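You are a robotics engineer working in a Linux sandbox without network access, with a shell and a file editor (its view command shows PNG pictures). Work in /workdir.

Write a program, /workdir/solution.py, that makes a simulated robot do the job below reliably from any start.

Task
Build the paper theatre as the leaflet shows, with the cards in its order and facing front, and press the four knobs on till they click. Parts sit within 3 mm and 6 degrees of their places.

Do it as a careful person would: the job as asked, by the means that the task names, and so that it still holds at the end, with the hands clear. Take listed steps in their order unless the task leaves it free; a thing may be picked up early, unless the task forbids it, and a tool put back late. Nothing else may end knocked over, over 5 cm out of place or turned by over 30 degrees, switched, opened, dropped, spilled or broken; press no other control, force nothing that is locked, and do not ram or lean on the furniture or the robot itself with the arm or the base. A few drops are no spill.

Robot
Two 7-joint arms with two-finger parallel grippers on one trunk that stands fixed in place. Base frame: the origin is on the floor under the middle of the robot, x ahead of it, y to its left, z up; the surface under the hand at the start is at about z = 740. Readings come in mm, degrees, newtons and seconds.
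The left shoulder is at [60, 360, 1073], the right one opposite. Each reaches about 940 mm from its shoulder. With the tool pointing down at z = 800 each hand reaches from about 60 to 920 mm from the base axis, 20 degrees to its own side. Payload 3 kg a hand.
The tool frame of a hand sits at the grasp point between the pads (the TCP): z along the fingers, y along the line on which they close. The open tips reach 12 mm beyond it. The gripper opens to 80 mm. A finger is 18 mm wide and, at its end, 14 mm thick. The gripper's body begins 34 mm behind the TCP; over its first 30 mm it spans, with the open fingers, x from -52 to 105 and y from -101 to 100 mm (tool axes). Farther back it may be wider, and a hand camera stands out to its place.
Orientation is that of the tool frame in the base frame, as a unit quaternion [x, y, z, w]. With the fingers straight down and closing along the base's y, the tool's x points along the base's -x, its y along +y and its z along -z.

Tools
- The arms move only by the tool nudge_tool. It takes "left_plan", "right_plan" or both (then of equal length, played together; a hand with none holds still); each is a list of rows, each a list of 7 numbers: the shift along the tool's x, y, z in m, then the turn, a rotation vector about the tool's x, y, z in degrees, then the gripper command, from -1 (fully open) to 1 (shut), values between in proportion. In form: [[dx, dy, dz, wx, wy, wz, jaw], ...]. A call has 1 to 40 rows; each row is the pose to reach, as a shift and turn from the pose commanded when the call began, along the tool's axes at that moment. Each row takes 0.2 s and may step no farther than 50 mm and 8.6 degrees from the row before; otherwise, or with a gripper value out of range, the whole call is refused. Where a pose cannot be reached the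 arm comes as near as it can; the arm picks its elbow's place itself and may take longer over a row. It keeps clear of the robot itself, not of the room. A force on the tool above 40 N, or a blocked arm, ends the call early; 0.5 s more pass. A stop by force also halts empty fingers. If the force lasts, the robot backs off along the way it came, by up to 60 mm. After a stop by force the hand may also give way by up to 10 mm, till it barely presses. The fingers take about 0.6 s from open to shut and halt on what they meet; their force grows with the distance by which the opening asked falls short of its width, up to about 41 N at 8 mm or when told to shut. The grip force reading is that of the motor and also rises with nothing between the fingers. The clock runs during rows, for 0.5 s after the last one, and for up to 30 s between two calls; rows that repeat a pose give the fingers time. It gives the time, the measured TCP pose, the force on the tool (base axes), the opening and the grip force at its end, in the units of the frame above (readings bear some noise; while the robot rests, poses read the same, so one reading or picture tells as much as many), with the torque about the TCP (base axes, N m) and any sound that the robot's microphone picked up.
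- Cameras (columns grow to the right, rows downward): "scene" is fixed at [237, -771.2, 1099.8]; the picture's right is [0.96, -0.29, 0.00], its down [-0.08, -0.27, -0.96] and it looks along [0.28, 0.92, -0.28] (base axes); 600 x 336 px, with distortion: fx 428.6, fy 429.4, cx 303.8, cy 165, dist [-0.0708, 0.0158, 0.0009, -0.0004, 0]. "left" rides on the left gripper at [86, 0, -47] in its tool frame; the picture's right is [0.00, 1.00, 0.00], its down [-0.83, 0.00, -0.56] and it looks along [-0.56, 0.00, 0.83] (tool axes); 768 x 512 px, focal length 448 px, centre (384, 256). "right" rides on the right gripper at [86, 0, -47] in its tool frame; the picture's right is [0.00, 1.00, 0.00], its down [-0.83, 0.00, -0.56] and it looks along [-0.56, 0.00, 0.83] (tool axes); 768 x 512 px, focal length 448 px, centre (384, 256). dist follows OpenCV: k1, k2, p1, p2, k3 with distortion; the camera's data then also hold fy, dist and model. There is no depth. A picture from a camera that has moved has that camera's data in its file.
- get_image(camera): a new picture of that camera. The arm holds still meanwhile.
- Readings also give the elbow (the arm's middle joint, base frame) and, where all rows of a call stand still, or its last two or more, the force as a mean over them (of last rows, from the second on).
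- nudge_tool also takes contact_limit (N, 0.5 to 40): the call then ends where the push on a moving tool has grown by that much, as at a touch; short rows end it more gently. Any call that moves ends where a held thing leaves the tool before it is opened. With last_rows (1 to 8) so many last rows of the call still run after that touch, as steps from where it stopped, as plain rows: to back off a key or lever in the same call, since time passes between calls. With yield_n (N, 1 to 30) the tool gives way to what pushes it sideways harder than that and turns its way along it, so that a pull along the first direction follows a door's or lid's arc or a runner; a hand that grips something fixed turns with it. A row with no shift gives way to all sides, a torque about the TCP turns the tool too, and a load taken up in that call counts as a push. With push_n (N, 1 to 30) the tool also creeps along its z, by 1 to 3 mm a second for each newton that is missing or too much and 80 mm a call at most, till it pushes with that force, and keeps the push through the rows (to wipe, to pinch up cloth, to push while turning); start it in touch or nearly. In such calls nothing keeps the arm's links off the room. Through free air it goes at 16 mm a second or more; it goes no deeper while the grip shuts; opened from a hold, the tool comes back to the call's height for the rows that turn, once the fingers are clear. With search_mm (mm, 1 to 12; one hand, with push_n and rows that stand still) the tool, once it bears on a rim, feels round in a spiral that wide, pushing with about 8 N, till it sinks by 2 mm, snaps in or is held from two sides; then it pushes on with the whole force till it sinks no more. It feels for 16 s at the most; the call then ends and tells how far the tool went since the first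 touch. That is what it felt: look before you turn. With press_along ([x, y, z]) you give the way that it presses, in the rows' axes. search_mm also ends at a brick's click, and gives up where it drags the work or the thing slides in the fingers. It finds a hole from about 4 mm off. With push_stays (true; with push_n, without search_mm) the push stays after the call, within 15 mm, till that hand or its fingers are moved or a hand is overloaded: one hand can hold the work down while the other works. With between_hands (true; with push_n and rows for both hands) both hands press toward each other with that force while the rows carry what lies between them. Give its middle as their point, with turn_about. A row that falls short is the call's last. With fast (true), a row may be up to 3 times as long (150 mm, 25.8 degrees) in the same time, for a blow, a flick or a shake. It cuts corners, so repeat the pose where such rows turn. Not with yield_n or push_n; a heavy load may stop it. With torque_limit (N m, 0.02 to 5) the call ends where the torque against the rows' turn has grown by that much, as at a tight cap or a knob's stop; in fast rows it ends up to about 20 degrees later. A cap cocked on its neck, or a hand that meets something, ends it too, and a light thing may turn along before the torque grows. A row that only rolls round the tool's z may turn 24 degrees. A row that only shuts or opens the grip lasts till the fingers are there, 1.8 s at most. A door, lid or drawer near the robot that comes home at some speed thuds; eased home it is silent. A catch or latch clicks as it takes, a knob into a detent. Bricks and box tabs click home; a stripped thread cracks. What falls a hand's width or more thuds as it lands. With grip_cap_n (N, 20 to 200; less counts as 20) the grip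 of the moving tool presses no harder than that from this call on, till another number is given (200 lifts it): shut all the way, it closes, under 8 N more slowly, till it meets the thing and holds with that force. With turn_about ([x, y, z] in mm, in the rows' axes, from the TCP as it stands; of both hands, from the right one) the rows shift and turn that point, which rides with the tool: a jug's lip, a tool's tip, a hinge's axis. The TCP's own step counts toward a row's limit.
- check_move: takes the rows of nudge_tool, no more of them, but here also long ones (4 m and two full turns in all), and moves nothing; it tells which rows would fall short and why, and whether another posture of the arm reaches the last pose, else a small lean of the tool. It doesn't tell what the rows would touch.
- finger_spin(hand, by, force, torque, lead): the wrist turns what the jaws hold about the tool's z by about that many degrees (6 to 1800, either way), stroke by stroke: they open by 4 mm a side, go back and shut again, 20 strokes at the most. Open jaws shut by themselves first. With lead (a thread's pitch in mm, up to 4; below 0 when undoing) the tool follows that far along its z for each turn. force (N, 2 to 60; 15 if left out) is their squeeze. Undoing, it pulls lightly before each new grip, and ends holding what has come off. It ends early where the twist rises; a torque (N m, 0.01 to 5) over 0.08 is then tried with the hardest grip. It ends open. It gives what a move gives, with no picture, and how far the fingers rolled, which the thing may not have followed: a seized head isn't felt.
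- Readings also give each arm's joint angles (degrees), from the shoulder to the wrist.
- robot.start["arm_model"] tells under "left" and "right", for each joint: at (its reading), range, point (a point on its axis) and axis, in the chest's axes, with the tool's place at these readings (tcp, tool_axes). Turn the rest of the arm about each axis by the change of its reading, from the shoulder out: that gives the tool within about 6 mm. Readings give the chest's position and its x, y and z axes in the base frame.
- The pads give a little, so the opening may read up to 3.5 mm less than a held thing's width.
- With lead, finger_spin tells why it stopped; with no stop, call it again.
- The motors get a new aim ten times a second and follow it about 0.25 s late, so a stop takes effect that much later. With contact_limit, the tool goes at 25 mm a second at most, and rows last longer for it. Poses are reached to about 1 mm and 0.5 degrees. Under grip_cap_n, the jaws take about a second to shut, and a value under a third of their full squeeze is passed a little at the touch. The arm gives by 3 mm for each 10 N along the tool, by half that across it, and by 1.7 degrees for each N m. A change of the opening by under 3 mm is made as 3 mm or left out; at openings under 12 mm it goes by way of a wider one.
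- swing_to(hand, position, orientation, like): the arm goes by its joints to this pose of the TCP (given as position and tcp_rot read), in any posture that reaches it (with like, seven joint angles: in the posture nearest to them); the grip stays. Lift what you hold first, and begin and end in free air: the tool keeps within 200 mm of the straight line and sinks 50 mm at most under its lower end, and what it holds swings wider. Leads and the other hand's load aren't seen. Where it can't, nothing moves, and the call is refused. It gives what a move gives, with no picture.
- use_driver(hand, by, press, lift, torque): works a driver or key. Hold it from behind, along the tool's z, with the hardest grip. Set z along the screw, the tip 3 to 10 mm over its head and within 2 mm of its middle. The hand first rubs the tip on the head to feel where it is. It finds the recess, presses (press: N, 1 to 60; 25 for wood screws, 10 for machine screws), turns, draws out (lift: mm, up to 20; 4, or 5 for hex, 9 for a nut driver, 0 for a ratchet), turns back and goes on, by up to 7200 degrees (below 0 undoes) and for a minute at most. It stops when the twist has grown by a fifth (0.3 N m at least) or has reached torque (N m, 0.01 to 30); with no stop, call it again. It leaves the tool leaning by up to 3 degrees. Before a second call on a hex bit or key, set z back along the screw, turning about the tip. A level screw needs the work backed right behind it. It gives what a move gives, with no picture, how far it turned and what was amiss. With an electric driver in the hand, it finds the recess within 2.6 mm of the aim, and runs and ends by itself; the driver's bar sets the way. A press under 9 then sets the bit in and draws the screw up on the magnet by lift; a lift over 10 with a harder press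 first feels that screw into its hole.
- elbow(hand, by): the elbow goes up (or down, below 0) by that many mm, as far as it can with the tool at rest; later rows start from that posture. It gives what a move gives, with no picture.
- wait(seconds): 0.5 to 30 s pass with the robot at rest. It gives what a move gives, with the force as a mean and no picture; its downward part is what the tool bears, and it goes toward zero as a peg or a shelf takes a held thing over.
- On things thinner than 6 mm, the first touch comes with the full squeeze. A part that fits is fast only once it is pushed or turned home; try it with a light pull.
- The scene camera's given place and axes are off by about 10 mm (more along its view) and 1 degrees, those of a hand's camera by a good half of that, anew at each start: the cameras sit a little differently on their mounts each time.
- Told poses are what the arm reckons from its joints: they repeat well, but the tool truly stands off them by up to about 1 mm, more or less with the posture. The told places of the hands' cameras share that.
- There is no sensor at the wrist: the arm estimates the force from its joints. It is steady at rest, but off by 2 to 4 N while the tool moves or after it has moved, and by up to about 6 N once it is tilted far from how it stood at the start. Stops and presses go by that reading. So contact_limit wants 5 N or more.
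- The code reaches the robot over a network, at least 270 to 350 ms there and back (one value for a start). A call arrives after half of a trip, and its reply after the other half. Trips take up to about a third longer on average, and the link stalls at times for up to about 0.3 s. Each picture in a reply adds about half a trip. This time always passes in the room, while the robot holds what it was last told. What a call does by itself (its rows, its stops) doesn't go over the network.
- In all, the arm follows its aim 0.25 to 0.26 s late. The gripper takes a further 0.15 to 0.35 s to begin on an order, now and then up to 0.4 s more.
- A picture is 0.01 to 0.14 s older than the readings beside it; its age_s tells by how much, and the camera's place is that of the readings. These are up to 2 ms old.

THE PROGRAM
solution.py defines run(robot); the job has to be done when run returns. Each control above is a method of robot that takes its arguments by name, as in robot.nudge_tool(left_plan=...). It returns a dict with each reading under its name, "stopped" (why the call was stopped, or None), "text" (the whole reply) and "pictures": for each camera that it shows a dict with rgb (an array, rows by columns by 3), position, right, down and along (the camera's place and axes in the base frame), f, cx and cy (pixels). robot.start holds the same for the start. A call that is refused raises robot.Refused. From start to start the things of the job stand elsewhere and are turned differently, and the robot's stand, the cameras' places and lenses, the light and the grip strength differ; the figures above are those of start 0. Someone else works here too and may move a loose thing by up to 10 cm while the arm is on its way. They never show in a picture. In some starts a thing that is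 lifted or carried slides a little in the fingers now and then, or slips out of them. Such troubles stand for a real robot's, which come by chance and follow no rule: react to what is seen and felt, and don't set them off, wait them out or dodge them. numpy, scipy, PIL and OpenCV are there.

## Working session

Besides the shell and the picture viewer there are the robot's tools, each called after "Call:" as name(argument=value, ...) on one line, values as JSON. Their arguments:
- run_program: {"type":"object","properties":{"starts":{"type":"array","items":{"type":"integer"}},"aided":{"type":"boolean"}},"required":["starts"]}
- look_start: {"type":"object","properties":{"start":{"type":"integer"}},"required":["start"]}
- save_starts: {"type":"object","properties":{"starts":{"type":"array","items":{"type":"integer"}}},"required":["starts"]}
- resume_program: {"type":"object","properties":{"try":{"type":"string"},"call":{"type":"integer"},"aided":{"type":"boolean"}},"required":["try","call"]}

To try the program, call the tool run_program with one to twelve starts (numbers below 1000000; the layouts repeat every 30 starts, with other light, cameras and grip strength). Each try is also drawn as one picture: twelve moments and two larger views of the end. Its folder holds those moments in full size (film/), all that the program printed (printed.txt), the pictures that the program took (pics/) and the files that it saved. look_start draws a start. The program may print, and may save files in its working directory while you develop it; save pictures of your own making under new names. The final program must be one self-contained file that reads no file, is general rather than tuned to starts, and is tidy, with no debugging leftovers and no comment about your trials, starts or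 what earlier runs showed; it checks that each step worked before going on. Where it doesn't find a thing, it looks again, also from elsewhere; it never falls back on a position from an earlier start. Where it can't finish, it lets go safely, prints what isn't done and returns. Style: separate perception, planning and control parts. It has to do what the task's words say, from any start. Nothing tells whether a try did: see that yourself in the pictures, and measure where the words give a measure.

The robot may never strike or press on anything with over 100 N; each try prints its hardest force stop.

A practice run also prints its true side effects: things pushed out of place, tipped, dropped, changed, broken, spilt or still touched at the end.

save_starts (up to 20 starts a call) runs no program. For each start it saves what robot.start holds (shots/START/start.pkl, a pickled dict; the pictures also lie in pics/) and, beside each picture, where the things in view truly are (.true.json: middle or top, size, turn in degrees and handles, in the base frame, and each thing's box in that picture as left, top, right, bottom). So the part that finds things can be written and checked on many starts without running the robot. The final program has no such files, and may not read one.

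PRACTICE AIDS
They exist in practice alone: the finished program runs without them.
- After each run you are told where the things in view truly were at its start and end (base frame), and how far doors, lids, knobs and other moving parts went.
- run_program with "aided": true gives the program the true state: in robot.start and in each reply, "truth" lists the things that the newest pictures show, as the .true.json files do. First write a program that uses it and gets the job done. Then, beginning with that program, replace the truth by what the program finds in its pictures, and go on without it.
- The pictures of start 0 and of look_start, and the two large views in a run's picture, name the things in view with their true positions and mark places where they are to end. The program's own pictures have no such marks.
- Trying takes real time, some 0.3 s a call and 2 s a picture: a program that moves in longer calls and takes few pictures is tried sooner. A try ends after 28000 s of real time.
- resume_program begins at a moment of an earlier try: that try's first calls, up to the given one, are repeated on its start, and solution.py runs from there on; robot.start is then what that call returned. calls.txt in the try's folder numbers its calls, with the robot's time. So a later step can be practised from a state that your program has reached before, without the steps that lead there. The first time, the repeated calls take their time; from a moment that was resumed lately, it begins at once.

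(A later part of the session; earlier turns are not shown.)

```bash
cd /workdir && cat src/10_geometry.py src/20_kit.py
```

```text
"""Builds the paper theatre with two arms and their hand cameras.

The file has five parts: the kit (shapes and places), perception, planning, control and the job itself.
Lengths are in mm, angles in degrees, and a pose is a 4 x 4 matrix.
"""
import collections
import contextlib
import functools
import itertools

import cv2
import numpy as np
from scipy.linalg import block_diag
from scipy.optimize import least_squares, linear_sum_assignment
from scipy.spatial import ConvexHull, KDTree
from scipy.spatial.transform import Rotation

# ======================================================================================================================
# Poses
# ======================================================================================================================


def pose(shift=(0, 0, 0), turn=(0, 0, 0)):
    """The pose with this origin and this rotation vector."""
    matrix = np.eye(4)
    matrix[:3, :3] = cv2.Rodrigues(np.radians(np.asarray(turn, float)))[0]
    matrix[:3, 3] = shift
    return matrix


def upright(x, y, z, yaw=0.0):
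    return pose((x, y, z), (0, 0, yaw))


def raised(matrix, height):
    return pose((0, 0, height)) @ matrix


def inverse(matrix):
    result = np.eye(4)
    result[:3, :3] = matrix[:3, :3].T
    result[:3, 3] = -matrix[:3, :3].T @ matrix[:3, 3]
    return result


def apply(matrix, points):
    return np.asarray(points, float) @ matrix[:3, :3].T + matrix[:3, 3]


def about(point, turn):
    """The pose that turns things about a point."""
    return pose(point, turn) @ pose(np.negative(point))


def offset(first, second):
    """Shift and rotation vector that lead from the first pose to the second, in the axes of the first."""
    step = inverse(first) @ second
    return np.concatenate([step[:3, 3], Rotation.from_matrix(step[:3, :3]).as_rotvec(degrees=True)])


def between(first, second, share):
    step = share * offset(first, second)
    return first @ pose(step[:3], step[3:])


def yaw_of(matrix):
    return float(np.degrees(np.arctan2(matrix[1, 0], matrix[0, 0])))


def levelled(matrix, height):
    return upright(*matrix[:2, 3], height, yaw_of(matrix))


def wrap(angle):
    return (angle + 180) % 360 - 180


def length(vector):
    return np.linalg.norm(vector, axis=-1)


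def unit(vector):
    vector = np.asarray(vector, float)
    return vector / np.maximum(length(vector), 1e-12)[..., None]


# ======================================================================================================================
# The kit: shapes of the parts and their places
# ======================================================================================================================

TABLE = 740.0
SIGNS = (-1, 1)
FLOOR = 18.0                        # top of the stage's plate
TAB = 8.0                           # how deep a figure sits in the plate
FOOT = 10.0                         # how deep a wall sits in it
WALL_LEAN = 2.8                     # a wall that nothing holds leans this far towards its ribs
WALL_TOP = FLOOR - FOOT + 112.0
ROOF_TOP = WALL_TOP + 8.0
POST_TOP = 138.0
BOX_MIDDLE = 16.0                   # walls, cards and roof lie this far behind the middle of the plate
POSTS = [(77.7 * i, BOX_MIDDLE + 42.0 * j) for j in (1, -1) for i in SIGNS]
GROOVES = [45.0 - 15.0 * i for i in range(7)]
SLOTS = [(-52.0, -62.0), (0.0, -62.0), (52.0, -62.0)]
WALL_X = 70.5

# As the leaflet shows them: the figures from left to right and the cards from back to front, with their colours.
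FIGURE_COLOURS = {"tree": [(35, 90, 45), (35, 90, 45), (60, 125, 55)],
                  "house": [(170, 135, 35), (170, 135, 35), (150, 50, 30)],
                  "boat": [(35, 50, 115), (200, 190, 175), (200, 190, 175)]}
CARD_COLOURS = {"sky": (240, 150, 40), "cloud": (225, 220, 210), "mountain": (125, 85, 170), "hill": (70, 120, 190),
                "lake": (55, 160, 160), "meadow": (115, 170, 55), "curtain": (200, 60, 55)}
# Where these colours are: rows of points (distances from the middle, height) and the depth of the face.
PAINT = {"figure": (FIGURE_COLOURS, [((5, 7, 9), 13), ((2, 3, 4), 23), ((2, 3), 31)], 2.2),
         "card": (CARD_COLOURS, [((10, 20, 30, 40, 50, 60), 95)], 1.4)}
LIGHT_WOOD, DARK_WOOD, GREY = (213, 163, 102), (131, 95, 72), 185
# The colours of all things, each at its height on the thing.
COATS = dict(
    stage={0: LIGHT_WOOD}, wall={0: LIGHT_WOOD}, roof={4: LIGHT_WOOD, 13: (215, 75, 65)}, knob={0: (213, 163, 40)},
    **dict.fromkeys(("card rack", "wall stand", "knob strip", "figure stand"), {0: DARK_WOOD}),
    **{name: {0: colour} for name, colour in CARD_COLOURS.items()},
    **{name: dict(zip((13, 23, 31), colours)) for name, colours in FIGURE_COLOURS.items()})
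FIGURE_PROFILES = {"tree": [(11, 8), (11, 11), (15, 15.7), (0, 50)],
                   "house": [(14, 8), (14, 27), (16, 27), (0, 42)],
                   "boat": [(11, 8), (17, 17), (14, 17), (0, 46)]}


class Shape:
    """A rigid shape: the edges that show in pictures, the convex solids that hide things, and its colour from above."""

    def __init__(self, tone=None):
        self.edges = []             # start, end, direction of the darker side (zero where unknown)
        self.rods = []              # upright cylinders: x, y, radius, bottom, top
        self.caps = []              # rounded tops of rods on the z axis: flat radius, height of the rim, rounding
        self.solids = []            # half spaces: outward normals, distances
        self.corners = []
        self.patches = []           # points of the top face, which has the given tone
        self.tone = tone
        self.bevel = 0.0            # how far the edges may show off their lines

    def line(self, start, end, dark=(0, 0, 0)):
        self.edges.append((start, end, dark))

    def ring(self, points, hole=False, trim=0.0):
        points = np.array(points, float)
        for start, end in zip(points, np.roll(points, -1, axis=0)):
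            cut = trim * unit(end - start)
            self.line(start + cut, end - cut, hole * unit(points.mean(axis=0) - (start + end) / 2))

    def rectangle(self, x, y, z, half_x, half_y, **style):
        self.ring([(x + i * half_x, y + j * half_y, z) for i, j in ((-1, -1), (1, -1), (1, 1), (-1, 1))], **style)

    def circle(self, x, y, z, radius, **style):
        self.ring([(x + radius * np.cos(a), y + radius * np.sin(a), z) for a in np.arange(16) * np.pi / 8], **style)

    def solid(self, corners):
        planes = np.unique(ConvexHull(corners).equations.round(6), axis=0)
        self.solids.append((planes[:, :3], -planes[:, 3]))
        self.corners.extend(corners)

    def box(self, xs, ys, zs):
        self.solid(list(itertools.product(xs, ys, zs)))

    def rod(self, x, y, radius, bottom, top, rounding):
        self.rods.append((x, y, radius, bottom, top - rounding))
        levels = ((radius, bottom), (radius, top - rounding), (radius - rounding, top))
        self.solid([(x + r * np.cos(a), y + r * np.sin(a), z) for a in np.arange(8) * np.pi / 4 for r, z in levels])

    def bounds(self):
        return np.min(self.corners, axis=0), np.max(self.corners, axis=0)

    def middle(self):
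        return np.mean(self.bounds, axis=0)

    def contains(self, points):
        return np.any([np.all(points @ normals.T <= distances, axis=1) for normals, distances in self.solids], axis=0)

    def hull(self):
        low, high = self.bounds
        return np.vstack([np.eye(3), -np.eye(3)]), np.concatenate([high, -low])

    def cloud(self):
        """Points along all edges and rods, for judging distances."""
        lines = [edge[:2] for edge in self.edges]
        lines += [((x + i * r, y + j * r, low), (x + i * r, y + j * r, high + 2))
                  for x, y, r, low, high in self.rods for i, j in ((1, 0), (-1, 0), (0, 1), (0, -1))]
        return np.vstack([self.corners] + [np.linspace(a, b, 2 + int(length(np.subtract(b, a)) / 4))
                                           for a, b in lines])


def slab_shape(half_x, half_y, height, tone="dark"):
    shape = Shape(tone)
    shape.bevel = 0.55
    shape.rectangle(0, 0, height, half_x, half_y, trim=3.0)
    shape.box((-half_x, half_x), (-half_y, half_y), (0, height))
    shape.patches = [(x, y, height) for x in np.linspace(5 - half_x, half_x - 5, 2 + int(half_x / 14))
                     for y in np.linspace(5 - half_y, half_y - 5, 2 + int(half_y / 14))]
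    return shape


def stage_shape():
    """The front of the stage is towards its -y."""
    shape = slab_shape(90, 80, FLOOR, "light")
    for x, y in SLOTS:
        shape.rectangle(x, y, FLOOR, 8.2, 2.15, hole=True)
    for side in SIGNS:
        shape.rectangle(side * WALL_X, BOX_MIDDLE, FLOOR, 4.15, 54.25, hole=True)
    for x, y in POSTS:
        shape.rod(x, y, 2.45, FLOOR, POST_TOP, 1.5)
    return shape


def post_tip_shape(height):
    shape = Shape()
    shape.rod(0, 0, 2.45, 0, height, 1.5)
    return shape


def flat_shape(half_outline, thickness):
    """Flat parts stand on their origin, with x along the foot and y through the faces."""
    shape = Shape()
    outline = half_outline + [(-x, z) for x, z in half_outline[::-1] if x]
    faces = (-thickness / 2, thickness / 2)
    for y in faces:
        shape.ring([(x, y, z) for x, z in outline])
    for x, z in outline:
        shape.line(*[(x, y, z) for y in faces])
    for low, high in zip(half_outline, half_outline[1:]):
        if high[1] > low[1]:
            shape.solid([(i * x, y, z) for x, z in (low, high) for i in SIGNS for y in faces])
    return shape


def figure_shape(profile):
    return flat_shape([(6.8, 0), (8, 1.2), (8, TAB)] + profile, 4.1)


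def card_shape():
    return flat_shape([(62.5, 0), (65.5, 5), (65.5, 100)], 2.4)


def wall_shape():
    """The ribs are on the -y side, and they taper at the top."""
    shape = flat_shape([(52, 0), (54, 2), (54, 112)], 8)
    borders = [54.0] + [groove + i * 1.4 for groove in GROOVES for i in (1, -1)] + [-54.0]
    for high, low in zip(borders[::2], borders[1::2]):
        profile = [(low, FOOT), (low, 108), (low + 1.4, 112), (high - 1.4, 112), (high, 108), (high, FOOT)]
        shape.ring([(x, -9, z) for x, z in profile])
        for x, z in profile:
            if z != 108:
                shape.line((x, -9, z), (x, -4, z))
        shape.solid([(x, y, z) for x, z in profile for y in (-9, -3.5)])
    return shape


def roof_shape():
    shape = Shape("light")
    shape.rectangle(0, 0, 8, 90, 60, trim=3.0)
    shape.box((-90, 90), (-13, 13), (0, 8))
    for side in SIGNS:
        shape.rectangle(0, side * 32, 8, 58, 19)
        shape.box((side * 58, side * 90), (-60, 60), (0, 8))
        shape.box((-90, 90), (side * 51, side * 60), (0, 8))
        shape.patches += [(side * x, y, 8) for x in (64, 85) for y in range(-54, 55, 18)]
        shape.patches += [(x, side * 55.5, 8) for x in range(-45, 46, 18)]
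    for x, y in POSTS:
        shape.circle(x, y - BOX_MIDDLE, 8, 3.0, hole=True)
    crest = [(-45, 8), (-45, 18), (-20, 36), (0, 40), (20, 36), (45, 18), (45, 8)]
    for y in (-7, 7):
        shape.ring([(x, y, z) for x, z in crest])
    for x in (-45, 45):
        shape.line((x, -7, 8), (x, 7, 8))
    shape.solid([(x, y, z) for x, z in crest for y in (-7, 7)])
    return shape


def knob_shape():
    shape = Shape()
    shape.rod(0, 0, 8.5, 0, 18, 4)
    shape.caps.append((4.5, 14, 4))
    shape.circle(0, 0, 0, 8.55)
    return shape


def leaflet_shape():
    """The leaflet leans back from its lower edge, which runs along x. Only its bulk matters, so it is drawn wide."""
    shape = Shape()
    for z in range(0, 270, 12):
        shape.line((-320, 0.57 * z, z), (320, 0.57 * z, z))
    shape.solid([(x, y, z) for x in (-320, 320) for y, z in ((0, 0), (150, 0), (150, 264))])
    return shape


def hand_boxes(opening):
    """The hand in its tool frame, as ranges of x, y and z: body, plug box, camera, its bracket, wrist and fingers."""
    boxes = [((-21, 21), (-102, 101), (-112, -34)), ((-53, -21), (-18, 18), (-82, -41)),
             ((72, 106), (-17, 17), (-78, -40)), ((21, 80), (-8, 8), (-95, -60)), ((-32, 32), (-40, 40), (-112, -64)),
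             ((-46, 46), (-46, 46), (-260, -96))]
    for side in SIGNS:
        for half_x, inner, outer, zs in ((9.2, 0, 14.5, (-6, 12)), (10, 6, 20, (-15, -6)), (11, 10, 27, (-34, -15))):
            boxes.append(((-half_x, half_x), sorted(side * (opening / 2 + y) for y in (inner, outer)), zs))
    return np.array(boxes, float)


class Thing:
    """A shape at a pose. The pose is kept relative to whatever carries the thing: a stand, the stage or a hand."""

    def __init__(self, kind, shape, local=None, parent=None, name=None):
        self.kind, self.name, self.shape, self.parent = kind, name or kind, shape, parent
        self.local = self.seat = np.eye(4) if local is None else local

    @property
    def pose(self):
        return self.local if self.parent is None else self.parent.pose @ self.local

    def carries(self, thing):
        return thing is not None and (thing is self or self.carries(thing.parent))

    def footprint(self, place, margin):
        """The corners of what the thing would cover of the table at a place."""
        low, high = self.shape.bounds
        (x0, y0, _), (x1, y1, _) = low - margin, high + margin
        return apply(place, [(x0, y0, 0), (x1, y0, 0), (x1, y1, 0), (x0, y1, 0)])[:, :2].astype(np.float32)

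    def attach(self, parent):
        """Lets another carrier take the thing along, from where it is."""
        self.local = self.pose if parent is None else inverse(parent.pose) @ self.pose
        self.parent = parent


# The stands: half length, half width and height; half the size of a slot; the parts in a new kit, and their places.
Stand = collections.namedtuple("Stand", "size slot part shape places")
STANDS = {"card rack": Stand((75, 144.9, 16.8), (66.75, 1.4), "card", card_shape(),
                             [(0, 42 * i, 5) for i in range(-3, 4)]),
          "wall stand": Stand((75, 62.5, 14.6), (4.2, 54.8), "wall", wall_shape(),
                              [(40 * i, 0, 5, -90 * i) for i in SIGNS]),
          "knob strip": Stand((89.8, 15.8, 9.2), None, "knob", knob_shape(),
                              [(45 * i - 67.5, 0, 10) for i in range(4)]),
          "figure stand": Stand((80.1, 20, 13.7), (8.75, 2.15), "figure", figure_shape(FIGURE_PROFILES["boat"]),
                                [(55 * i, 0, 6) for i in (-1, 0, 1)])}


def stocked(kind):
    """A thing that stands on the table, followed by the parts that it holds in a new kit."""
    if kind not in STANDS:
        return [Thing(kind, stage_shape() if kind == "stage" else roof_shape())]
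    size, _, part, shape, places = STANDS[kind]
    stand = Thing(kind, slab_shape(*size))
    return [stand] + [Thing(part, shape, upright(*place), stand) for place in places]
```

```bash
cd /workdir && cat src/30_perception.py
```

```text
# ======================================================================================================================
# Perception
# ======================================================================================================================

# How far a pose may be off before a fit: x, y, z and the turns about them.
ON_TABLE = (10, 10, 1, 0.1, 0.1, 5)
ANY_POSE = (20, 20, 20, 5, 5, 5)
SWELLING = 0.5                      # pixels

WORKSPACE = (620, 0), (370, 540)    # middle and half size of the part of the table where things are looked for


def entry(origin, rays, normals, distances):
    """The share of its length at which each ray runs into a convex solid, or 1 where it does not."""
    speed = normals @ rays.T
    crossing = (distances - 0.1 - normals @ origin)[:, None] / np.where(speed == 0, 1e-12, speed)
    first = np.where(speed < 0, crossing, 0).max(axis=0, initial=0)
    return np.where(first < np.where(speed >= 0, crossing, 1).min(axis=0, initial=1), first, 1.0)


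def pierce(origin, rays, normals, distances):
    return entry(origin, rays, normals, distances) < 1


def hidden_from(camera, points, things):
    """Which of the points lie behind or inside one of the things."""
    hidden = np.zeros(len(points), bool)
    for thing in things:
        back = inverse(thing.pose)
        origin = apply(back, camera)
        rays = apply(back, points) - origin
        doubtful = ~hidden & pierce(origin, rays, *thing.shape.hull)
        if doubtful.any():
            hidden[doubtful] = np.any([pierce(origin, rays[doubtful], *solid) for solid in thing.shape.solids], axis=0)
    return hidden


class Eye:
    """A hand camera: where it is said to sit on the hand, and the correction from there to where it truly sits."""

    MOUNT = pose((86, 0, -47.2), (0, -34.2, 0)) @ upright(0, 0, 0, 90)

    def __init__(self):
        self.correction = np.eye(4)

    def calibrate(self, sightings):
        """Finds the correction under which a thing, seen from several sides, stands at one place on the table.

        A sighting is the told pose of the camera and the pose of the thing in the camera.
        Returns the thing's latest place, or None where too few of the sightings agree.
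        """
        def misfits(values):
            correction, place = pose(values[:3], values[3:6]), anchor @ pose(values[6:9], values[9:])
            return np.array([offset(place, told @ correction @ seen) for told, seen in kept]) * (1, 1, 1, 4, 4, 4)

        def cost(values):
            return np.append(misfits(values) / 0.3, values / (9, 9, 9, 1, 1, 1, 99, 99, 0.3, 0.1, 0.1, 99))

        kept = list(sightings)
        while len(kept) >= (4 if len(kept) == len(sightings) else 6):
            anchor = levelled(kept[-1][0] @ kept[-1][1], TABLE)
            values = least_squares(cost, np.zeros(12), loss="soft_l1").x
            log("calibrating", values[:6], length(misfits(values)))  # DEV
            if length(misfits(values)).max() < 2:
                self.correction = pose(values[:3], values[3:6])
                return levelled(sightings[-1][0] @ self.correction @ sightings[-1][1], TABLE)
            kept.pop(length(misfits(values)).argmax())
        return None


class View:
    """A picture of a hand camera, with the pose and the opening of that hand."""

    def __init__(self, picture, eye, opening):
        self.told = np.eye(4)
        axes = np.array([picture["right"], picture["down"], picture["along"]]).T
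        self.told[:3, :3] = Rotation.from_matrix(axes).as_matrix()
        self.told[:3, 3] = picture["position"]
        self.eye = eye
        self.hand = self.told @ inverse(Eye.MOUNT)
        self.focal = picture["f"]
        self.centre = np.array([picture["cx"], picture["cy"]]) - 0.5
        self.rgb = cv2.GaussianBlur(np.asarray(picture["rgb"], np.float32), (0, 0), 0.7)
        self.size = np.array(self.rgb.shape[1::-1])
        self.grain = float(np.median(length(np.diff(self.rgb[::4], axis=1))))
        self.grey = self._table_colour()
        self.fingers = Thing("fingers", Shape(), self.hand)
        for box in hand_boxes(opening)[-6:]:
            self.fingers.shape.box(*(box + [[-1, 1], [-0.1, 0.1], [0, 1]]))

    def _table_colour(self):
        colours = self.rgb[::8, ::8].reshape(-1, 3)
        colours = colours[colours.max(axis=1) > np.percentile(colours.max(axis=1), 30) - 1]
        saturation = np.ptp(colours, axis=1) / (colours.max(axis=1) + 1)
        greenish = colours[:, 1] - (colours[:, 0] + colours[:, 2]) / 2 > 0.05 * colours[:, 1]
        saturation = saturation + 0.2 * greenish
        return np.median(colours[saturation <= max(0.22, np.percentile(saturation, 3))], axis=0) + 1

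    @property
    def pose(self):
        return self.told @ self.eye.correction

    def project(self, points):
        local = apply(inverse(self.pose), points)
        return local[..., :2] / np.maximum(local[..., 2:], 1e-3) * self.focal + self.centre

    def shows(self, points, things):
        """Which of the points are in the picture and not hidden by the fingers or the things."""
        pixels = self.project(points)
        seen = np.all((pixels > 4) & (pixels < self.size - 5), axis=1)
        seen[seen] = ~hidden_from(self.pose[:3, 3], points[seen], [self.fingers, *things])
        return seen

    def sample(self, pixels, interpolation=cv2.INTER_LINEAR):
        pixels = np.clip(pixels, -100, 3000).astype(np.float32)
        return cv2.remap(self.rgb, pixels[..., 0], pixels[..., 1], interpolation, borderMode=cv2.BORDER_REPLICATE)

    def colours(self, points):
        """The colours at these points, relative to the grey of the table."""
        return self.sample(self.project(points)[None])[0] / self.grey

    def edges_near(self, pixels, normals, polarity, radius):
        """For each pixel, the offsets along its normal and the strengths (0 to 1) of the likeliest edges near it."""
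        steps = np.arange(-radius - 1, radius + 1.01, 0.5)
        line = pixels[:, None] + steps[:, None] * normals[:, None]
        along = normals[:, None, ::-1] * (1, -1)
        profile = sum(self.sample(line + k * along, cv2.INTER_CUBIC) for k in (-1.5, 0, 1.5)) / 3
        change = profile[:, 2:] - profile[:, :-2]
        slope = length(change) * (change.sum(axis=2) * polarity[:, None] <= 0)
        before, middle, after = slope[:, :-2], slope[:, 1:-1], slope[:, 2:]
        places = steps[2:-2] + 0.25 * (before - after) / np.minimum(before - 2 * middle + after, -1e-6)
        excess = np.maximum(middle - 2.0 - 1.5 * self.grain, 0) * ((middle >= before) & (middle > after))
        strength = excess / (excess + 8.0)
        best = np.argsort(-strength, axis=1)[:, :4]
        return np.take_along_axis(places, best, 1).clip(-99, 99), np.take_along_axis(strength, best, 1)


class Trace:
    """Points on those edges of a thing that a view should show."""

    def __init__(self, view, thing, world):
        self.view, self.thing = view, thing
        edges = np.array(thing.shape.edges + self._rod_outlines() + self._cap_outlines(), float)
        ends = view.project(apply(thing.pose, edges[:, :2]))
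        counts = np.clip(length(ends[:, 1] - ends[:, 0]) / 5, 1, 40).astype(int)
        edge = np.repeat(np.arange(len(edges)), counts)
        share = np.concatenate([(np.arange(count) + 0.8) / (count + 0.6) for count in counts])
        points = edges[edge, 0] + share[:, None] * (edges[edge, 1] - edges[edge, 0])
        seen = view.shows(apply(thing.pose, points), world)
        self.edge, self.points = edge[seen], points[seen]
        along = unit(edges[:, 1] - edges[:, 0])[self.edge]
        self.pixels = self.now()
        self.normals = unit(self.now(0.01 * along) - self.pixels)[:, ::-1] * (1, -1)
        self.polarity = np.sign(((self.now(0.01 * edges[self.edge, 2]) - self.pixels) * self.normals).sum(axis=1))
        self.weights = self._line_weights()
        behind, ahead = self._flanks(along)
        self.outward = 1.0 * behind - ahead
        self.weights[behind & ahead & (self.polarity == 0)] *= 0.35     # creases are often faint
        self.places = self.strengths = np.zeros((0, 4))

    def _line_weights(self):
        """Many points on one line of the picture tell little more than a few, even if they belong to different edges."""
        _, first, edge = np.unique(self.edge, return_index=True, return_inverse=True)
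        normals = self.normals[first]
        gaps = normals @ self.pixels.T - (normals * self.pixels[first]).sum(axis=1)[:, None]
        counts = ((abs(gaps) < 1.5) & (abs(normals @ self.normals.T) > 0.995)).sum(axis=1).clip(1)[edge]
        return np.minimum(np.minimum(1, 2 / np.sqrt(counts)), 13 / counts)

    def _flanks(self, along):
        """Which points have the thing itself next to them in the picture, against their normals and along them."""
        camera = apply(inverse(self.thing.pose), self.view.pose[:3, 3])
        rays = self.points - camera
        aside = 0.4 * unit(np.cross(along, rays))
        return [np.any([pierce(camera, 3 * (rays + side * aside), *solid) for solid in self.thing.shape.solids], axis=0)
                for side in SIGNS]

    def _rod_outlines(self):
        camera = apply(inverse(self.thing.pose), self.view.pose[:3, 3])[:2]
        lines = []
        for x, y, radius, low, high in self.thing.shape.rods:
            ray = np.array([x, y]) - camera
            sine = min(1.0, radius / length(ray))
            for side in SIGNS:
                point = (x, y) + radius * (side * np.sqrt(1 - sine ** 2) * unit(ray)[::-1] * (1, -1) - sine * unit(ray))
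                lines.append(((*point, low), (*point, high), (0, 0, 0)))
        return lines

    def _cap_outlines(self):
        camera = apply(inverse(self.thing.pose), self.view.pose[:3, 3])
        lines = []
        for radius, height, rounding in self.thing.shape.caps:
            ray = (0, 0, height) - camera
            aside = unit(np.cross(ray, (0, 0, 1)))
            normals = unit([np.cos(a) * aside + np.sin(a) * np.cross(aside, unit(ray)) - ray * (radius + rounding) / (ray @ ray)
                            for a in np.linspace(0, np.pi, 11)])
            points = (0, 0, height) + radius * unit(normals * (1, 1, 0)) + rounding * normals
            lines += [(start, end, (0, 0, 0)) for start, end in zip(points, points[1:])]
        return lines

    def now(self, shift=0.0):
        return self.view.project(apply(self.thing.pose, self.points + shift))

    def search(self, radius):
        if len(self.points):
            self.places, self.strengths = self.view.edges_near(self.pixels, self.normals, self.polarity, radius)
        return self

    def errors(self, scale):
        """Distance of each point from the edge that suits it best, and the trust in that match."""
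        gaps = self.places - ((self.now() - self.pixels) * self.normals).sum(axis=1)[:, None]
        trust = self.strengths / (1 + (gaps / scale) ** 2) ** 2
        best = (np.arange(len(gaps)), trust.argmax(axis=1))
        return gaps[best], trust[best]

    def slopes(self, mover):
        """How the points move across their edges when the thing itself, or one that carries it, moves."""
        if not mover.carries(self.thing):
            return np.zeros((len(self.points), 6))
        points = apply(self.thing.pose, self.points)
        local = apply(inverse(self.view.pose), points)
        pull = np.column_stack([self.normals, -(self.normals * local[:, :2]).sum(axis=1) / local[:, 2]])
        pull = (pull * self.view.focal / local[:, 2:]) @ self.view.pose[:3, :3].T @ mover.pose[:3, :3]
        return np.hstack([pull, np.radians(np.cross(apply(inverse(mover.pose), points), pull))])

    def tally(self):
        """How much of the expected edges the picture has, and how much is expected."""
        distances = length(apply(self.thing.pose, self.points) - self.view.pose[:3, 3])
        leeway = np.maximum(1, self.thing.shape.bevel * self.view.focal / distances)[:, None]
        found = (np.clip(1.5 - np.abs(self.places) / leeway, 0, 1) * (self.strengths > 0.1)).max(axis=1)
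        return np.array([found @ self.weights, self.weights.sum()])


def tally(view, world, things):
    return sum((Trace(view, thing, world).search(2.5).tally() for thing in things), np.zeros(2))


def support(view, world, carrier):
    """The share of the expected edges of a thing, and of all that it carries, which the view has."""
    found, expected = tally(view, world, filter(carrier.carries, world))
    return float(found / (expected + 2))


def fit(views, world, slack, radius=6.0, traced=None):
    """Moves the things in slack, within their slack, so that they and what they carry lie on the views' edges.

    Blur makes a thing look a little fatter or thinner than it is. That swelling is fitted along, and then dropped.
    """
    things = list(slack)
    traced = traced or [thing for thing in world if any(mover.carries(thing) for mover in things)]
    traced = list(itertools.product(views, traced))
    anchors = [thing.local for thing in things]
    stiffness = 1 / np.concatenate([slack[thing] for thing in things] + [[SWELLING] * len(traced)]) ** 2
    for reach in (radius, max(radius / 2, 2.5), 2.5):
        traces = [Trace(view, thing, world).search(reach) for view, thing in traced]
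        slopes = np.vstack([np.hstack([trace.slopes(thing) for thing in things]) for trace in traces])
        slopes = np.hstack([slopes, block_diag(*[trace.outward[:, None] for trace in traces])])
        for scale in reach * np.array([1.0, 0.8, 0.6, 0.45, 0.35]):
            errors, trust = np.hstack([trace.errors(scale) for trace in traces])
            weights = 4 * trust * np.concatenate([trace.weights for trace in traces])
            drift = np.concatenate([offset(anchor, thing.local) for anchor, thing in zip(anchors, things)])
            drift = np.pad(drift, (0, len(traced)))
            step = np.linalg.solve((slopes.T * weights) @ slopes + np.diag(stiffness),
                                   slopes.T @ (weights * errors) - stiffness * drift)
            for thing, change in zip(things, step[:-len(traced)].reshape(-1, 6)):
                thing.local = thing.local @ pose(change[:3], change[3:])


def best_fit(view, world, thing, guesses, slack, radius=5.0, enough=1.0):
    """Fits the thing from each guess, till one has enough support, and leaves it at the best. Returns its support."""
    best, most = thing.local, -1.0
    for guess in guesses:
        thing.local = guess
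        fit([view], world, {thing: slack}, radius)
        share = support(view, world, thing)
        if share > most + 0.01:
            best, most = thing.local, share
        if most >= enough:
            break
    thing.local = best
    return most


def tones(colours):
    """How much the colours (relative to the table) look like light wood, dark wood, the bare table and paper."""
    red, green, blue = np.moveaxis(colours, -1, 0)
    wood = np.clip(((red - blue) / (red + blue + 0.02) - 0.06) / 0.1, 0, 1) * (red > 0.95 * green)
    light = np.clip((green - 0.55) / 0.2, 0, 1)
    bare = np.clip((0.28 - np.ptp(colours, axis=-1) / (colours.max(axis=-1) + 0.02)) / 0.1, 0, 1)
    return {"light": wood * light, "dark": wood * (1 - light), "bare": bare, "paper": np.log(colours.min(axis=-1) + 0.3)}


def top_maps(views, xs, ys, height):
    """Edge directions and tones on a level plane, merged from the views."""
    grid = np.stack(np.broadcast_arrays(xs[:, None], ys[None, :], height), axis=-1)
    sums, cover = {}, 0.0
    for view in views:
        seen = view.shows(grid[::4, ::4].reshape(-1, 3), []).reshape(grid[::4, ::4].shape[:2])
        seen = cv2.resize(cv2.erode(seen.astype(np.float32), np.ones((3, 3))), grid.shape[1::-1])
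        weight = seen * unit(view.pose[:3, 3] - grid)[..., 2].astype(np.float32) ** 6
        colours = cv2.GaussianBlur(view.sample(view.project(grid)) / view.grey, (0, 0), 0.7)
        dx, dy = np.gradient(np.sqrt(colours), axis=(0, 1))
        xx, yy, xy = (cv2.GaussianBlur(part.sum(axis=2), (0, 0), 0.7) for part in (dx * dx, dy * dy, dx * dy))
        maps = {"cos": (xx - yy) / (xx + yy + 0.002), "sin": 2 * xy / (xx + yy + 0.002), **tones(colours)}
        for name, values in maps.items():
            sums[name] = sums.get(name, 0.0) + weight * values
        cover = cover + weight
    return {name: (values / (cover + 1e-3)).astype(np.float32) for name, values in sums.items()}


def top_features(family, from_view=None):
    """Clues to a stand with its parts, seen from above: x, y, height, kind of clue, direction and weight."""
    base = family[0]
    low, high = base.shape.bounds
    edges, patches = [], []
    for thing in family:
        local = inverse(base.pose) @ thing.pose
        for start, end in apply(local, [edge[:2] for edge in thing.shape.edges]):
            count = int(length(end - start) / 8)
            if abs(end[2] - start[2]) < 2 and count:
                angle = np.arctan2(*(end - start)[1::-1])
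                edges += [(*point, "edge", angle) for point in np.linspace(start, end, 2 * count + 1)[1::2]]
        patches += [(*apply(local, point), thing.shape.tone, 0) for point in thing.shape.patches]
    border = Shape()
    border.rectangle(0, 0, base.shape.patches[0][2], high[0] + 12, high[1] + 12)
    around = [(*point, "bare", 0) for start, end, _ in border.edges for point in np.linspace(start, end, 8)[1:]]
    features = []
    for group, weight in ((edges, 1.0), (patches, 0.7), (around, 0.4)):
        if from_view is not None:
            seen = ~hidden_from(from_view.pose[:3, 3], apply(base.pose, [clue[:3] for clue in group]), family)
            group = list(itertools.compress(group, seen))
        else:
            group = [clue for clue in group if abs(clue[2] - around[0][2]) < 1]
        features += [(*clue, weight / len(group)) for clue in group]
    return features


def sweep(views, features, middle, span, yaws, count, cell=2.0):
    """The best few different poses on the table, within span of middle, at which the views show the features."""
    margin = int(max(np.hypot(*clue[:2]) for clue in features) / cell) + 2
    xs, ys = (centre + cell * np.arange(-int(half / cell) - margin, int(half / cell) + margin + 1)
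              for centre, half in zip(middle, span))
    levels = {level: top_maps(views, xs, ys, TABLE + level) for level in {2 * round(clue[2] / 2) for clue in features}}
    size = (len(xs) - 2 * margin, len(ys) - 2 * margin)
    peaks = []
    for yaw in yaws:
        turn = upright(0, 0, 0, yaw)[:2, :2]
        score = np.zeros(size, np.float32)
        for x, y, z, kind, angle, weight in features:
            i, j = margin + np.round(turn @ (x, y) / cell).astype(int)
            double = 2 * (angle + np.radians(yaw))
            for name, factor in ({"cos": -np.cos(double), "sin": -np.sin(double)} if kind == "edge" else {kind: 1}).items():
                cv2.scaleAdd(levels[2 * round(z / 2)][name][i:i + size[0], j:j + size[1]], weight * factor, score, score)
        for _ in range(3):
            i, j = np.unravel_index(score.argmax(), size)
            peaks.append((float(score[i, j]), upright(xs[margin + i], ys[margin + j], TABLE, yaw)))
            score[max(i - 5, 0):i + 6, max(j - 5, 0):j + 6] = -9
    chosen = []
    for score, place in sorted(peaks, key=lambda peak: -peak[0]):
        if len(chosen) < count and all(length(offset(other, place)) > 10 for _, other in chosen):
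            chosen.append((score, place))
    return chosen
```

```bash
cd /workdir && cat src/40_scene.py src/45_search.py
```

```text
Match = collections.namedtuple("Match", "merit share pose")


def best_match(matches):
    """The best of the matches, where the earlier ones win a near tie."""
    return functools.reduce(lambda best, match: match if match.merit > best.merit + 0.5 else best, matches)


class Scene:
    """All that is known about the things on the table and in the hands."""

    BASES = ("stage", "roof", *STANDS)
    PLAY = {"figure": (0.15, 0.15, 0.1, 1.0, 0.05, 0.6), "wall": (0.15, 0.15, 0.1, 1.0, 0.05, 0.1),
            "card": (0.4, 0.2, 0.1, 1.0, 0.05, 0.15), "knob": (0.3, 0.3, 0.5, 0.5, 0.5, 0.1),
            "roof": (0.4, 0.4, 0.3, 0.1, 0.1, 0.3)}
    LEANS = {"card": (-2, 2, 0, -3.6, 3.6, -1, 1), "wall": (WALL_LEAN, 0, WALL_LEAN / 2)}
    HELD = (0.7, 0.35, 0.7, 0.4, 0.3, 0.04)
    SURE = 0.78                     # a thing is surely at a place where this share of its edges shows

    def __init__(self):
        self.things = []
        self.lost = []
        self.leaflet = None
        self.field = None           # corners of the part of the table that the kit takes up

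    def __getitem__(self, name):
        return next(thing for thing in self.things if thing.name == name)

    def missing(self):
        return [kind for kind in self.BASES if all(thing.kind != kind for thing in self.things)]

    def bases(self):
        return [thing for thing in self.things if thing.parent is None]

    def parts_of(self, base):
        return [thing for thing in self.things if thing.parent is base]

    def sight_stage(self, view):
        """The stage's pose in a camera that is not calibrated yet, or None where the view does not show it well."""
        stage = stocked("stage")[0]
        known = "stage" not in self.missing()
        for fresh in (False, True)[not known:]:
            places = [place for _, place in sweep([view], top_features([stage]), *WORKSPACE, range(0, 360, 3), 3)] \
                if fresh else [self["stage"].pose]
            guesses = [pose(nearer * unit(view.pose[:3, 3] - place[:3, 3]) + (x, y, 0)) @ place
                       for x, y in ((0, 0), (7, 0), (-7, 0), (0, 7), (0, -7))[:1 if fresh else 5]
                       for nearer in (0, -10, 10, -20, 20) for place in places]
            if best_fit(view, [stage], stage, guesses, ANY_POSE, 10, enough=0.88) >= 0.85:
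                if not known:
                    self.things.append(stage)
                seen = inverse(view.pose) @ stage.pose
                whole = tally(view, [stage], [stage])[1] > 110
                self["stage"].local = levelled(stage.pose, TABLE)
                return seen if whole else None
        return None

    def discover(self, kind, views):
        """Looks all over the table for a thing that is not known yet."""
        def trials():
            for _, place in sweep(views, top_features(family), *WORKSPACE, range(-180, 0, 3), 8):
                family[0].local = place
                worth = [Trace(view, family[0], self.things).weights.sum() * unit(view.pose[:3, 3] - place[:3, 3])[2] ** 0.5
                         for view in views]
                yield from [(views[index], place) for index in np.argsort(worth)[:-3:-1]]

        family = stocked(kind)
        self.things += family
        if not self._settle(family[0], trials(), 0.66):
            self.forget(family[0])

    def stake_out(self, views):
        """Notes where the kit stands, and finds the leaflet behind the stage by its long edge on the table."""
        for base in self.bases():
            base.seat = base.pose
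        corners = np.vstack([base.footprint(base.pose, 12) for base in self.bases()])
        self.field = corners.min(axis=0), corners.max(axis=0)
        clues = (("edge", 0, 1.0), ("paper", 6, 1.0), ("paper", -6, -1.0), ("bare", -8, 0.5), ("bare", -20, 0.5))
        features = [(x, y, 0, kind, 0, weight) for x in range(-200, 201, 10) for kind, y, weight in clues]
        place = sweep(views, features, self["stage"].pose[:2, 3] + (190, 0), (100, 200), np.arange(-105, -75, 0.5), 1)[0][1]
        self.leaflet = Thing("leaflet", leaflet_shape(), place)
        log("KIT", {b.name[:5]: (*b.pose[:2, 3].round(1).tolist(), round(yaw_of(b.pose), 1)) for b in self.bases() + [self.leaflet]})  # DEV

    def forget(self, base):
        self.things = [thing for thing in self.things if not base.carries(thing)]

    def _agreement(self, view, base):
        """The share of the expected edges of a thing and its parts that the view has. Those of the thing count more."""
        found, expected = 3 * tally(view, self.things, [base]) + tally(view, self.things, self.parts_of(base))
        return found / (expected + 6)

    def _align(self, view, base):
        """Fits a thing from near its place: first by what is firm about it, then by the parts that may lean."""
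        family = [base] + self.parts_of(base)
        firm = [thing for thing in family if thing.kind not in self.LEANS]
        fit([view], self.things, {base: ON_TABLE}, 10, traced=firm)
        found, expected = tally(view, self.things, firm)
        if found < 0.55 * expected - 2:
            return 0.0
        for part in family[1:]:
            self.focus(view, part)
        fit([view], self.things, {base: ON_TABLE}, 4)
        return self._agreement(view, base)

    def _settle(self, base, trials, least=0.62):
        """Aligns a thing from one place after another, and keeps the best result. Tells whether any is good enough."""
        family = [base] + self.parts_of(base)
        best = before = [thing.local for thing in family]
        for view, place in trials:
            if all(length(place[:2, 3] - other.pose[:2, 3]) > 40 for other in self.bases() if other is not base):
                for thing, local in zip(family, [place] + before[1:]):
                    thing.local = local
                share = self._align(view, base)
                log("   try", base.name, place[:2, 3], round(yaw_of(place)), round(share, 2), level=2)  # DEV
                if share > least:
                    best, least = [thing.local for thing in family], share
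                if least > self.SURE:
                    break
        for thing, local in zip(family, best):
            thing.local = local
        return best is not before

    def follow(self, view, base):
        """Brings a thing on the table up to date with a view. Tells whether the view shows it."""
        def trials():
            yield view, known
            features = top_features([base] + self.parts_of(base), view)
            for _, place in sweep([view], features, known[:2, 3], (130, 130), yaw_of(known) + np.arange(-36, 37, 2), 6):
                yield view, place

        known = base.local = levelled(base.local, TABLE)
        fit([view], self.things, {base: ON_TABLE}, 8)
        share = self._agreement(view, base)
        log("   follow", base.name, round(share, 2), offset(known, base.local), level=1)  # DEV
        passable = share > (0.5 if length(offset(known, base.local)) < 3 else 0.62)
        if share > self.SURE or self._settle(base, trials(), max(0.62, share + 0.02)) or passable:
            log("      then", round(self._agreement(view, base), 2), offset(known, base.local), level=1 + (share > self.SURE))  # DEV
            return True
        base.local = known
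        return False

    def strays(self, view, but):
        """The things on the table that the view should show well, but does not show at their places."""
        tallies = {base: tally(view, self.things, [base]) for base in self.bases() if base is not but}
        log("   others", {b.name: (t[0] / (t[1] + 1e-9) * np.array([1, 0]) + (0, t[1])).round(2).tolist() for b, t in tallies.items() if t[1] > 25 and t[0] < 0.6 * t[1]}, level=2)  # DEV
        return [base for base, (found, expected) in tallies.items() if found < 0.5 * expected - 15]

    def focus(self, view, part):
        """Fits a part closely in the place where it stands, whichever way it leans. Returns its support."""
        if Trace(view, part, self.things).weights.sum() < 5:
            return 0.0
        guesses = [part.local] + [part.seat @ pose(turn=(lean, 0, 0)) for lean in self.LEANS.get(part.kind, (0,))]
        return best_fit(view, self.things, part, guesses, 2 * np.array(self.PLAY[part.kind]), 4, enough=0.85)

    def is_seated(self, view, part):
        share = self.focus(view, part)
        error = offset(part.seat, part.local)
        log("   VERIFY", part.name, round(share, 2), error)  # DEV
        return share > 0.55 and length(error[:3]) < 3 and length(error[3:]) < 6

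    def walls(self):
        return [part for part in self.parts_of(self["stage"]) if part.kind == "wall"]

    def gauge_walls(self, view):
        """Finds how the walls on the stage lean."""
        shares = [self.focus(view, wall) for wall in self.walls()]
        log("   walls", np.array(shares), [offset(w.seat, w.local)[3].round(1) for w in self.walls()])  # DEV
        fit([view], self.things, {self["stage"]: ON_TABLE}, 4)

    def find_in_hand(self, view, pads):
        """Fits a held part closely. It may lean between the fingers, or have slid. Tells whether the view shows it."""
        def settle(guess, slack=self.HELD, radius=6):
            pads.local = guess
            fit([view], self.things, {pads: slack}, radius)
            found, expected = tally(view, self.things, [part])
            return Match(found - 0.5 * expected, found / (expected + 2), pads.local)

        def closely(seat):
            leans = (0, -0.7, 0.7, -1.4, 1.4) if part.kind in self.LEANS else (0,)
            return best_match(settle(seat @ pose(turn=(lean, 0, 0))) for lean in leans)

        part = self.parts_of(pads)[0]
        held = closely(pads.seat)
        down = unit(-view.hand[2, :3] * (1, 0, 1))
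        turns = (0, -4, 4, -9, 9, -15, 15) if held.share < 0.7 and part.kind not in ("figure", "knob") else (0,)
        seat = best_match(settle(pose(slip * down) @ pads.seat @ pose(turn=(0, turn, 0)), (2, 0.35, 2, 0.4, len(turns) / 2, 0.04), 10)
                          for slip in range(0, 25, 3) for turn in turns).pose
        slid = closely(seat)
        log("   in hand", np.array(held[:2]), offset(pose(), held.pose), "| alt", np.array(slid[:2]), offset(pads.seat, seat)[[0, 2, 4]])  # DEV
        if length(offset(held.pose, slid.pose)) > 1.5 and slid.merit > max(held.merit, 0) * 1.15 + 2.5:
            log("   SLID", part.name, offset(pads.seat, seat))  # DEV
            held, pads.seat = slid, seat
        pads.local = held.pose
        return held.share > 0.4

    def name_parts(self, view, stand):
        """Tells the cards or the figures apart by the colours of their faces. Returns whether all look as they should."""
        parts = self.parts_of(stand)
        palette, rows, half = PAINT[parts[0].kind]
        colours = []
        for part in parts:
            self.focus(view, part)
            face = half * np.sign(apply(inverse(part.pose), view.pose[:3, 3])[1])
            for xs, z in rows:
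                points = apply(part.pose, [(side * x, face, z) for x in xs for side in SIGNS])
                seen = view.shows(points, self.things)
                if not seen.any():
                    return False
                colours.append(np.median(view.colours(points)[seen], axis=0))
        wanted = unit(np.reshape(list(palette.values()), (1, len(parts), -1, 3)))
        misfit = length(unit(colours).reshape(len(parts), 1, -1, 3) - wanted).mean(axis=2)
        match = linear_sum_assignment(misfit)
        log("   colours", (100 * unit(colours)).round().astype(int).tolist(), misfit[match], level=1)  # DEV
        for part, index in zip(parts, match[1]):
            part.name = list(palette)[index]
            if part.kind == "figure":
                part.shape = figure_shape(FIGURE_PROFILES[part.name])
        return misfit[match].max() < 0.3

    def vacate(self, part):
        """A part leaves its stand, whose empty slot shows from now on."""
        stand = STANDS.get(part.parent and part.parent.kind)
        if stand and stand.slot:
            part.parent.shape.rectangle(*part.seat[:2, 3], stand.size[2], *stand.slot, hole=True)

    def obstacles(self, *left_out):
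        return np.vstack([apply(thing.pose, thing.shape.cloud)
                          for thing in self.things + [self.leaflet] if thing not in left_out])

    def on_field(self, points, margin):
        """Which of the points are in front of the leaflet and within a margin of where the kit stands."""
        near = np.all((points[:, :2] > self.field[0] - margin) & (points[:, :2] < self.field[1] + margin), axis=1)
        return near & (apply(inverse(self.leaflet.pose), points)[:, 1] < 0.57 * (points[:, 2] - TABLE))

    def has_room(self, base, place):
        """Whether a thing could stand at this place without touching the others."""
        corners = base.footprint(place, 4)
        field = np.minimum(self.field[0], base.footprint(base.pose, 6).min(axis=0)), \
            np.maximum(self.field[1], base.footprint(base.pose, 6).max(axis=0))
        return np.all((corners >= field[0]) & (corners <= field[1])) and not any(
            cv2.intersectConvexConvex(corners, other.footprint(other.pose, 4))[0] > 0
            for other in self.bases() + [self.leaflet] if other is not base)

    @contextlib.contextmanager
    def supposing(self, base, place):
        before, base.local = base.local, place
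        yield
        base.local = before

    def headroom(self):
        """The height above which the hands and their loads pass over everything on the table."""
        standing = [thing for thing in self.things if thing.parent is None or thing.parent in self.things]
        tops = [apply(thing.pose, thing.shape.corners)[:, 2].max() for thing in standing]
        return max(tops + [TABLE + POST_TOP]) + 20




def render(view, things, stride=4):
    """For a coarse grid of a view's pixels: the depth of the nearest thing, and its index (-1 where there is none)."""
    pixels = np.stack(np.meshgrid(*[np.arange((stride - 1) / 2, size, stride) for size in view.size]), axis=-1)
    rays = 2000 * np.insert((pixels - view.centre) / view.focal, 2, 1, axis=-1).reshape(-1, 3)
    nearest, owner = np.ones(len(rays)), np.full(len(rays), -1)
    for index, thing in enumerate(things):
        camera = inverse(thing.pose) @ view.pose
        local = rays @ camera[:3, :3].T
        hit = np.flatnonzero(pierce(camera[:3, 3], local, *thing.shape.hull))
        depth = np.min([entry(camera[:3, 3], local[hit], *solid) for solid in thing.shape.solids], axis=0)
        owner[hit[depth < nearest[hit]]] = index
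        nearest[hit] = np.minimum(nearest[hit], depth)
    return 2000 * nearest.reshape(pixels.shape[:2]), owner.reshape(pixels.shape[:2])


def colour_gap(view, rgb, colours):
    """How far pixels are from the nearest of these colours, in any usual light."""
    shades = [shade * (np.array(colour) + gloss).clip(0) * view.grey / GREY
              for colour in colours for gloss in (-12, 0, 15, 30) for shade in np.arange(0.3, 1.8, 0.04)]
    return KDTree(np.minimum(shades, 255) / view.grey).query(rgb / view.grey)[0] / (0.2 + length(rgb / view.grey))


class Stains:
    """Where a view has the colours of a part (up to 1), and where it rather has those of other things (down to -1)."""

    def __init__(self, view, part, things):
        self.view = view
        self.depth, owner = render(view, things + [view.fingers], stride=2)
        rgb = cv2.resize(view.rgb, owner.shape[::-1], interpolation=cv2.INTER_AREA)
        relative = rgb / view.grey
        others = length(relative - relative.mean(axis=2, keepdims=True).clip(0, 1.08)) / (0.2 + length(relative))
        windows = [DARK_WOOD, LIGHT_WOOD] + [COATS[thing.name][0] for thing in things if thing.kind == "card"]
        for index, thing in enumerate(things + [view.fingers]):
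            mask = owner == index
            if thing.kind == "card":
                others[mask] = np.minimum(others[mask], colour_gap(view, rgb[mask], windows))
            elif thing.name in COATS:
                others[mask] = np.minimum(others[mask] + 0.05, colour_gap(view, rgb[mask], COATS[thing.name].values()))
            else:
                others[mask] = 0
        others = np.clip(others - 0.03, 0, 0.12)
        gaps = np.array([colour_gap(view, rgb, [colour]) for colour in COATS[part.name].values()]).clip(0.03) - 0.03
        self.sharp = self.maps = np.clip(2 * (others - gaps) / (others + gaps + 0.03), -1, 1)

    def blur(self, pixels):
        self.maps = np.array([np.maximum(sharp, 4 * cv2.GaussianBlur(sharp.clip(0), (0, 0), pixels / 2) ** 0.5 - 1).clip(max=1)
                              for sharp in self.sharp]) if pixels > 3 else self.sharp

    def at(self, points, coats):
        """The values at the points, each for its colour. Nothing speaks against points that cannot show."""
        cells = np.round(self.view.project(points) / 2 - 0.25).astype(int)
        x, y = np.moveaxis(np.clip(cells, 0, self.view.size // 2 - 1), -1, 0)
        hidden = (points - self.view.pose[:3, 3]) @ self.view.pose[:3, 2] > self.depth[y, x] + 3
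        return np.maximum(self.maps[coats, y, x], hidden - 1.0) * ((x == cells[..., 0]) & (y == cells[..., 1]))

    def rays(self, count, random):
        """Rays through random pixels that have the part's colours. Small patches get more than their share."""
        _, patches, stats, _ = cv2.connectedComponentsWithStats((self.sharp[0] > 0.3).astype(np.uint8))
        weights = ((patches > 0) / np.sqrt(stats[patches, cv2.CC_STAT_AREA] + 10) + 1e-6).ravel()
        y, x = np.unravel_index(random.choice(weights.size, count, p=weights / weights.sum()), patches.shape)
        local = np.insert((2 * np.column_stack([x, y]) + 0.5 - self.view.centre) / self.view.focal, 2, 1, axis=1)
        return local @ self.view.pose[:3, :3].T


class Search:
    """Finds a part that may lie any way round: roughly by its colours in several views, and then by its edges."""

    def __init__(self, scene, part, views):
        self.scene, self.part, self.views = scene, part, views
        self.world = [thing for thing in scene.things if thing is not part] + [part]
        self.stains = [Stains(view, part, self.world[:-1] + [scene.leaflet]) for view in views]
        self.random = np.random.default_rng(0)
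        shape = part.shape
        self.corners = np.array(shape.corners)[ConvexHull(shape.corners).vertices] - shape.middle
        spokes = self.random.permutation(shape.cloud[shape.cloud[:, 2] >= TAB * (part.kind == "figure")] - shape.middle)
        spokes[:, 1] *= np.ptp(spokes[:, 1]) > 15       # flat parts are probed in their middle plane
        inner = spokes - unit(spokes) * self.random.uniform(2, 6, (len(spokes), 1))
        outer = spokes + unit(spokes) * 5
        inner, outer = inner[shape.contains(inner + shape.middle)][:48], outer[~shape.contains(outer + shape.middle)][:24]
        self.points, self.inner = np.vstack([inner, outer]), len(inner)
        self.coats = coats = abs(self.points[:, 2:] + shape.middle[2] - list(COATS[part.name])).argmin(axis=1)
        self.weights = 0.05 + np.ptp(unit(list(COATS[part.name].values())), axis=1)[coats[:self.inner]]
        self.origin = apply(part.pose, shape.middle)

    def likeness(self, middles, turns):
        """How well the views' colours suit the part with its middle at these points, turned in these ways."""
        points = self.points @ turns.transpose(0, 2, 1) + middles[:, None]
        faces = 1 / np.ptp(self.corners, axis=0)
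        total = 0.0
        for stains in self.stains:
            values = stains.at(points, self.coats)
            area = abs(unit(stains.view.pose[:3, 3] - middles)[:, None] @ turns)[:, 0] * faces / faces.max()
            total += np.sqrt(length(area)) * (np.average(values[:, :self.inner], 1, self.weights) - 0.5 * values[:, self.inner:].clip(0).mean(axis=1))
        return total / len(self.stains) - ~self.scene.on_field(middles, 70) - length((middles - self.origin)[:, :2]) / 4000

    def throws(self, stains, count):
        """Random ways in which the part may rest on the table or on a thing, where a view has its colours."""
        random = self.random
        leans = random.normal(0, 22, (count, 2)) * random.integers(2, size=(count, 1))
        sides = Rotation.create_group("O")[random.integers(24, size=count)]
        turns = (Rotation.from_euler("xyz", np.column_stack([leans, random.uniform(0, 90, count)]), True) * sides).as_matrix()
        toppled = Rotation.from_euler("xyz", random.normal(0, (50, 5, 12), (count, 3)), True).as_matrix()
        turns[::2] = self.part.pose[:3, :3] @ toppled[::2]
        floors = [TABLE] * 3 + [apply(thing.pose, thing.shape.patches[0])[2] for thing in self.world[:-1] if thing.shape.patches]
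        spokes = (turns @ random.choice(self.points[:self.inner][self.coats[:self.inner] == 0], count)[..., None])[..., 0]
        heights = random.choice(floors, count) - (turns[:, 2] @ self.corners.T).min(axis=1) + spokes[:, 2]
        camera, rays = stains.view.pose[:3, 3], stains.rays(count, random)
        return camera + rays * ((heights - camera[2]) / np.minimum(rays[:, 2], -0.01))[:, None] - spokes, turns

    def soften(self, spread):
        for stains in self.stains:
            stains.blur(spread * length(self.corners).mean())

    def guesses(self, count):
        """The best few different poses by colour. Each of many good throws is bettered by random steps."""
        middles, turns = map(np.concatenate, zip(*[self.throws(stains, 3000) for stains in self.stains]))
        self.soften(0.2)
        best = np.argsort(-self.likeness(middles, turns))[:100]
        middles, turns, tries = middles[best], turns[best], 16
        for spread in np.geomspace(0.2, 0.02, 24):
            self.soften(spread)
            steps = self.random.normal(0, spread, (len(best), tries, 6)) * np.linspace(0, 1, tries)[:, None]
            turns = Rotation.from_rotvec(1.5 * steps[..., 3:].reshape(-1, 3)).as_matrix() @ turns.repeat(tries, axis=0)
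            middles = middles.repeat(tries, axis=0) + steps[..., :3].reshape(-1, 3) * length(self.corners).mean()
            middles[:, 2] = np.maximum(middles[:, 2], TABLE - (turns[:, 2] @ self.corners.T).min(axis=1))
            best = self.likeness(middles, turns).reshape(-1, tries).argmax(axis=1) + tries * np.arange(len(best))
            middles, turns = middles[best], turns[best]
        chosen = []
        for index in np.argsort(-self.likeness(middles, turns)):
            guess = pose(middles[index]) @ block_diag(turns[index], 1)
            if len(chosen) < count and all(length(offset(other, guess) / (1, 1, 1, 3, 3, 3)) > 7 for other in chosen):
                chosen.append(guess)
        return [guess @ pose(-self.part.shape.middle) for guess in chosen]

    def settle(self, guess):
        part = self.part
        part.local = guess
        for radius in (8, 4):
            fit(self.views, self.world, {part: (4, 4, 4, 8, 8, 8)}, radius)
        found, expected = sum(tally(view, self.world, [part]) for view in self.views)
        likeness = self.likeness(apply(part.local, [part.shape.middle]), part.local[None, :3, :3])[0]
        log("      guess", apply(part.local, part.shape.middle), part.local[2, :3], part.local[:2, 2], np.array([found - 0.5 * expected, found / (expected + 2), likeness]), level=2)  # DEV
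        sunk = max(0.0, TABLE - 1.5 - apply(part.local, part.shape.corners)[:, 2].min())
        return Match((found - 0.5 * expected) / len(self.views) + 30 * likeness - sunk, found / (expected + 10) * (likeness > 0.05), part.local)

    def run(self):
        """Leaves the part at its likeliest pose. Returns the share of its edges that the views have there."""
        best = max(map(self.settle, self.guesses(10) + [self.part.pose]), key=lambda match: match.merit)
        middle = self.part.shape.middle
        twins = [best.pose @ about(middle, (0, roll, 0)) @ about(middle, (0, 0, flip)) for flip in (0, 180) for roll in (0, 90, 180, 270)]
        best = max(map(self.settle, twins), key=lambda match: match.merit)
        self.part.local = best.pose
        log("   LOCATED", self.part.name, apply(best.pose, middle), "up", best.pose[2, :3], "top towards", best.pose[:2, 2], np.array(best[:2]))  # DEV
        return best.share
```

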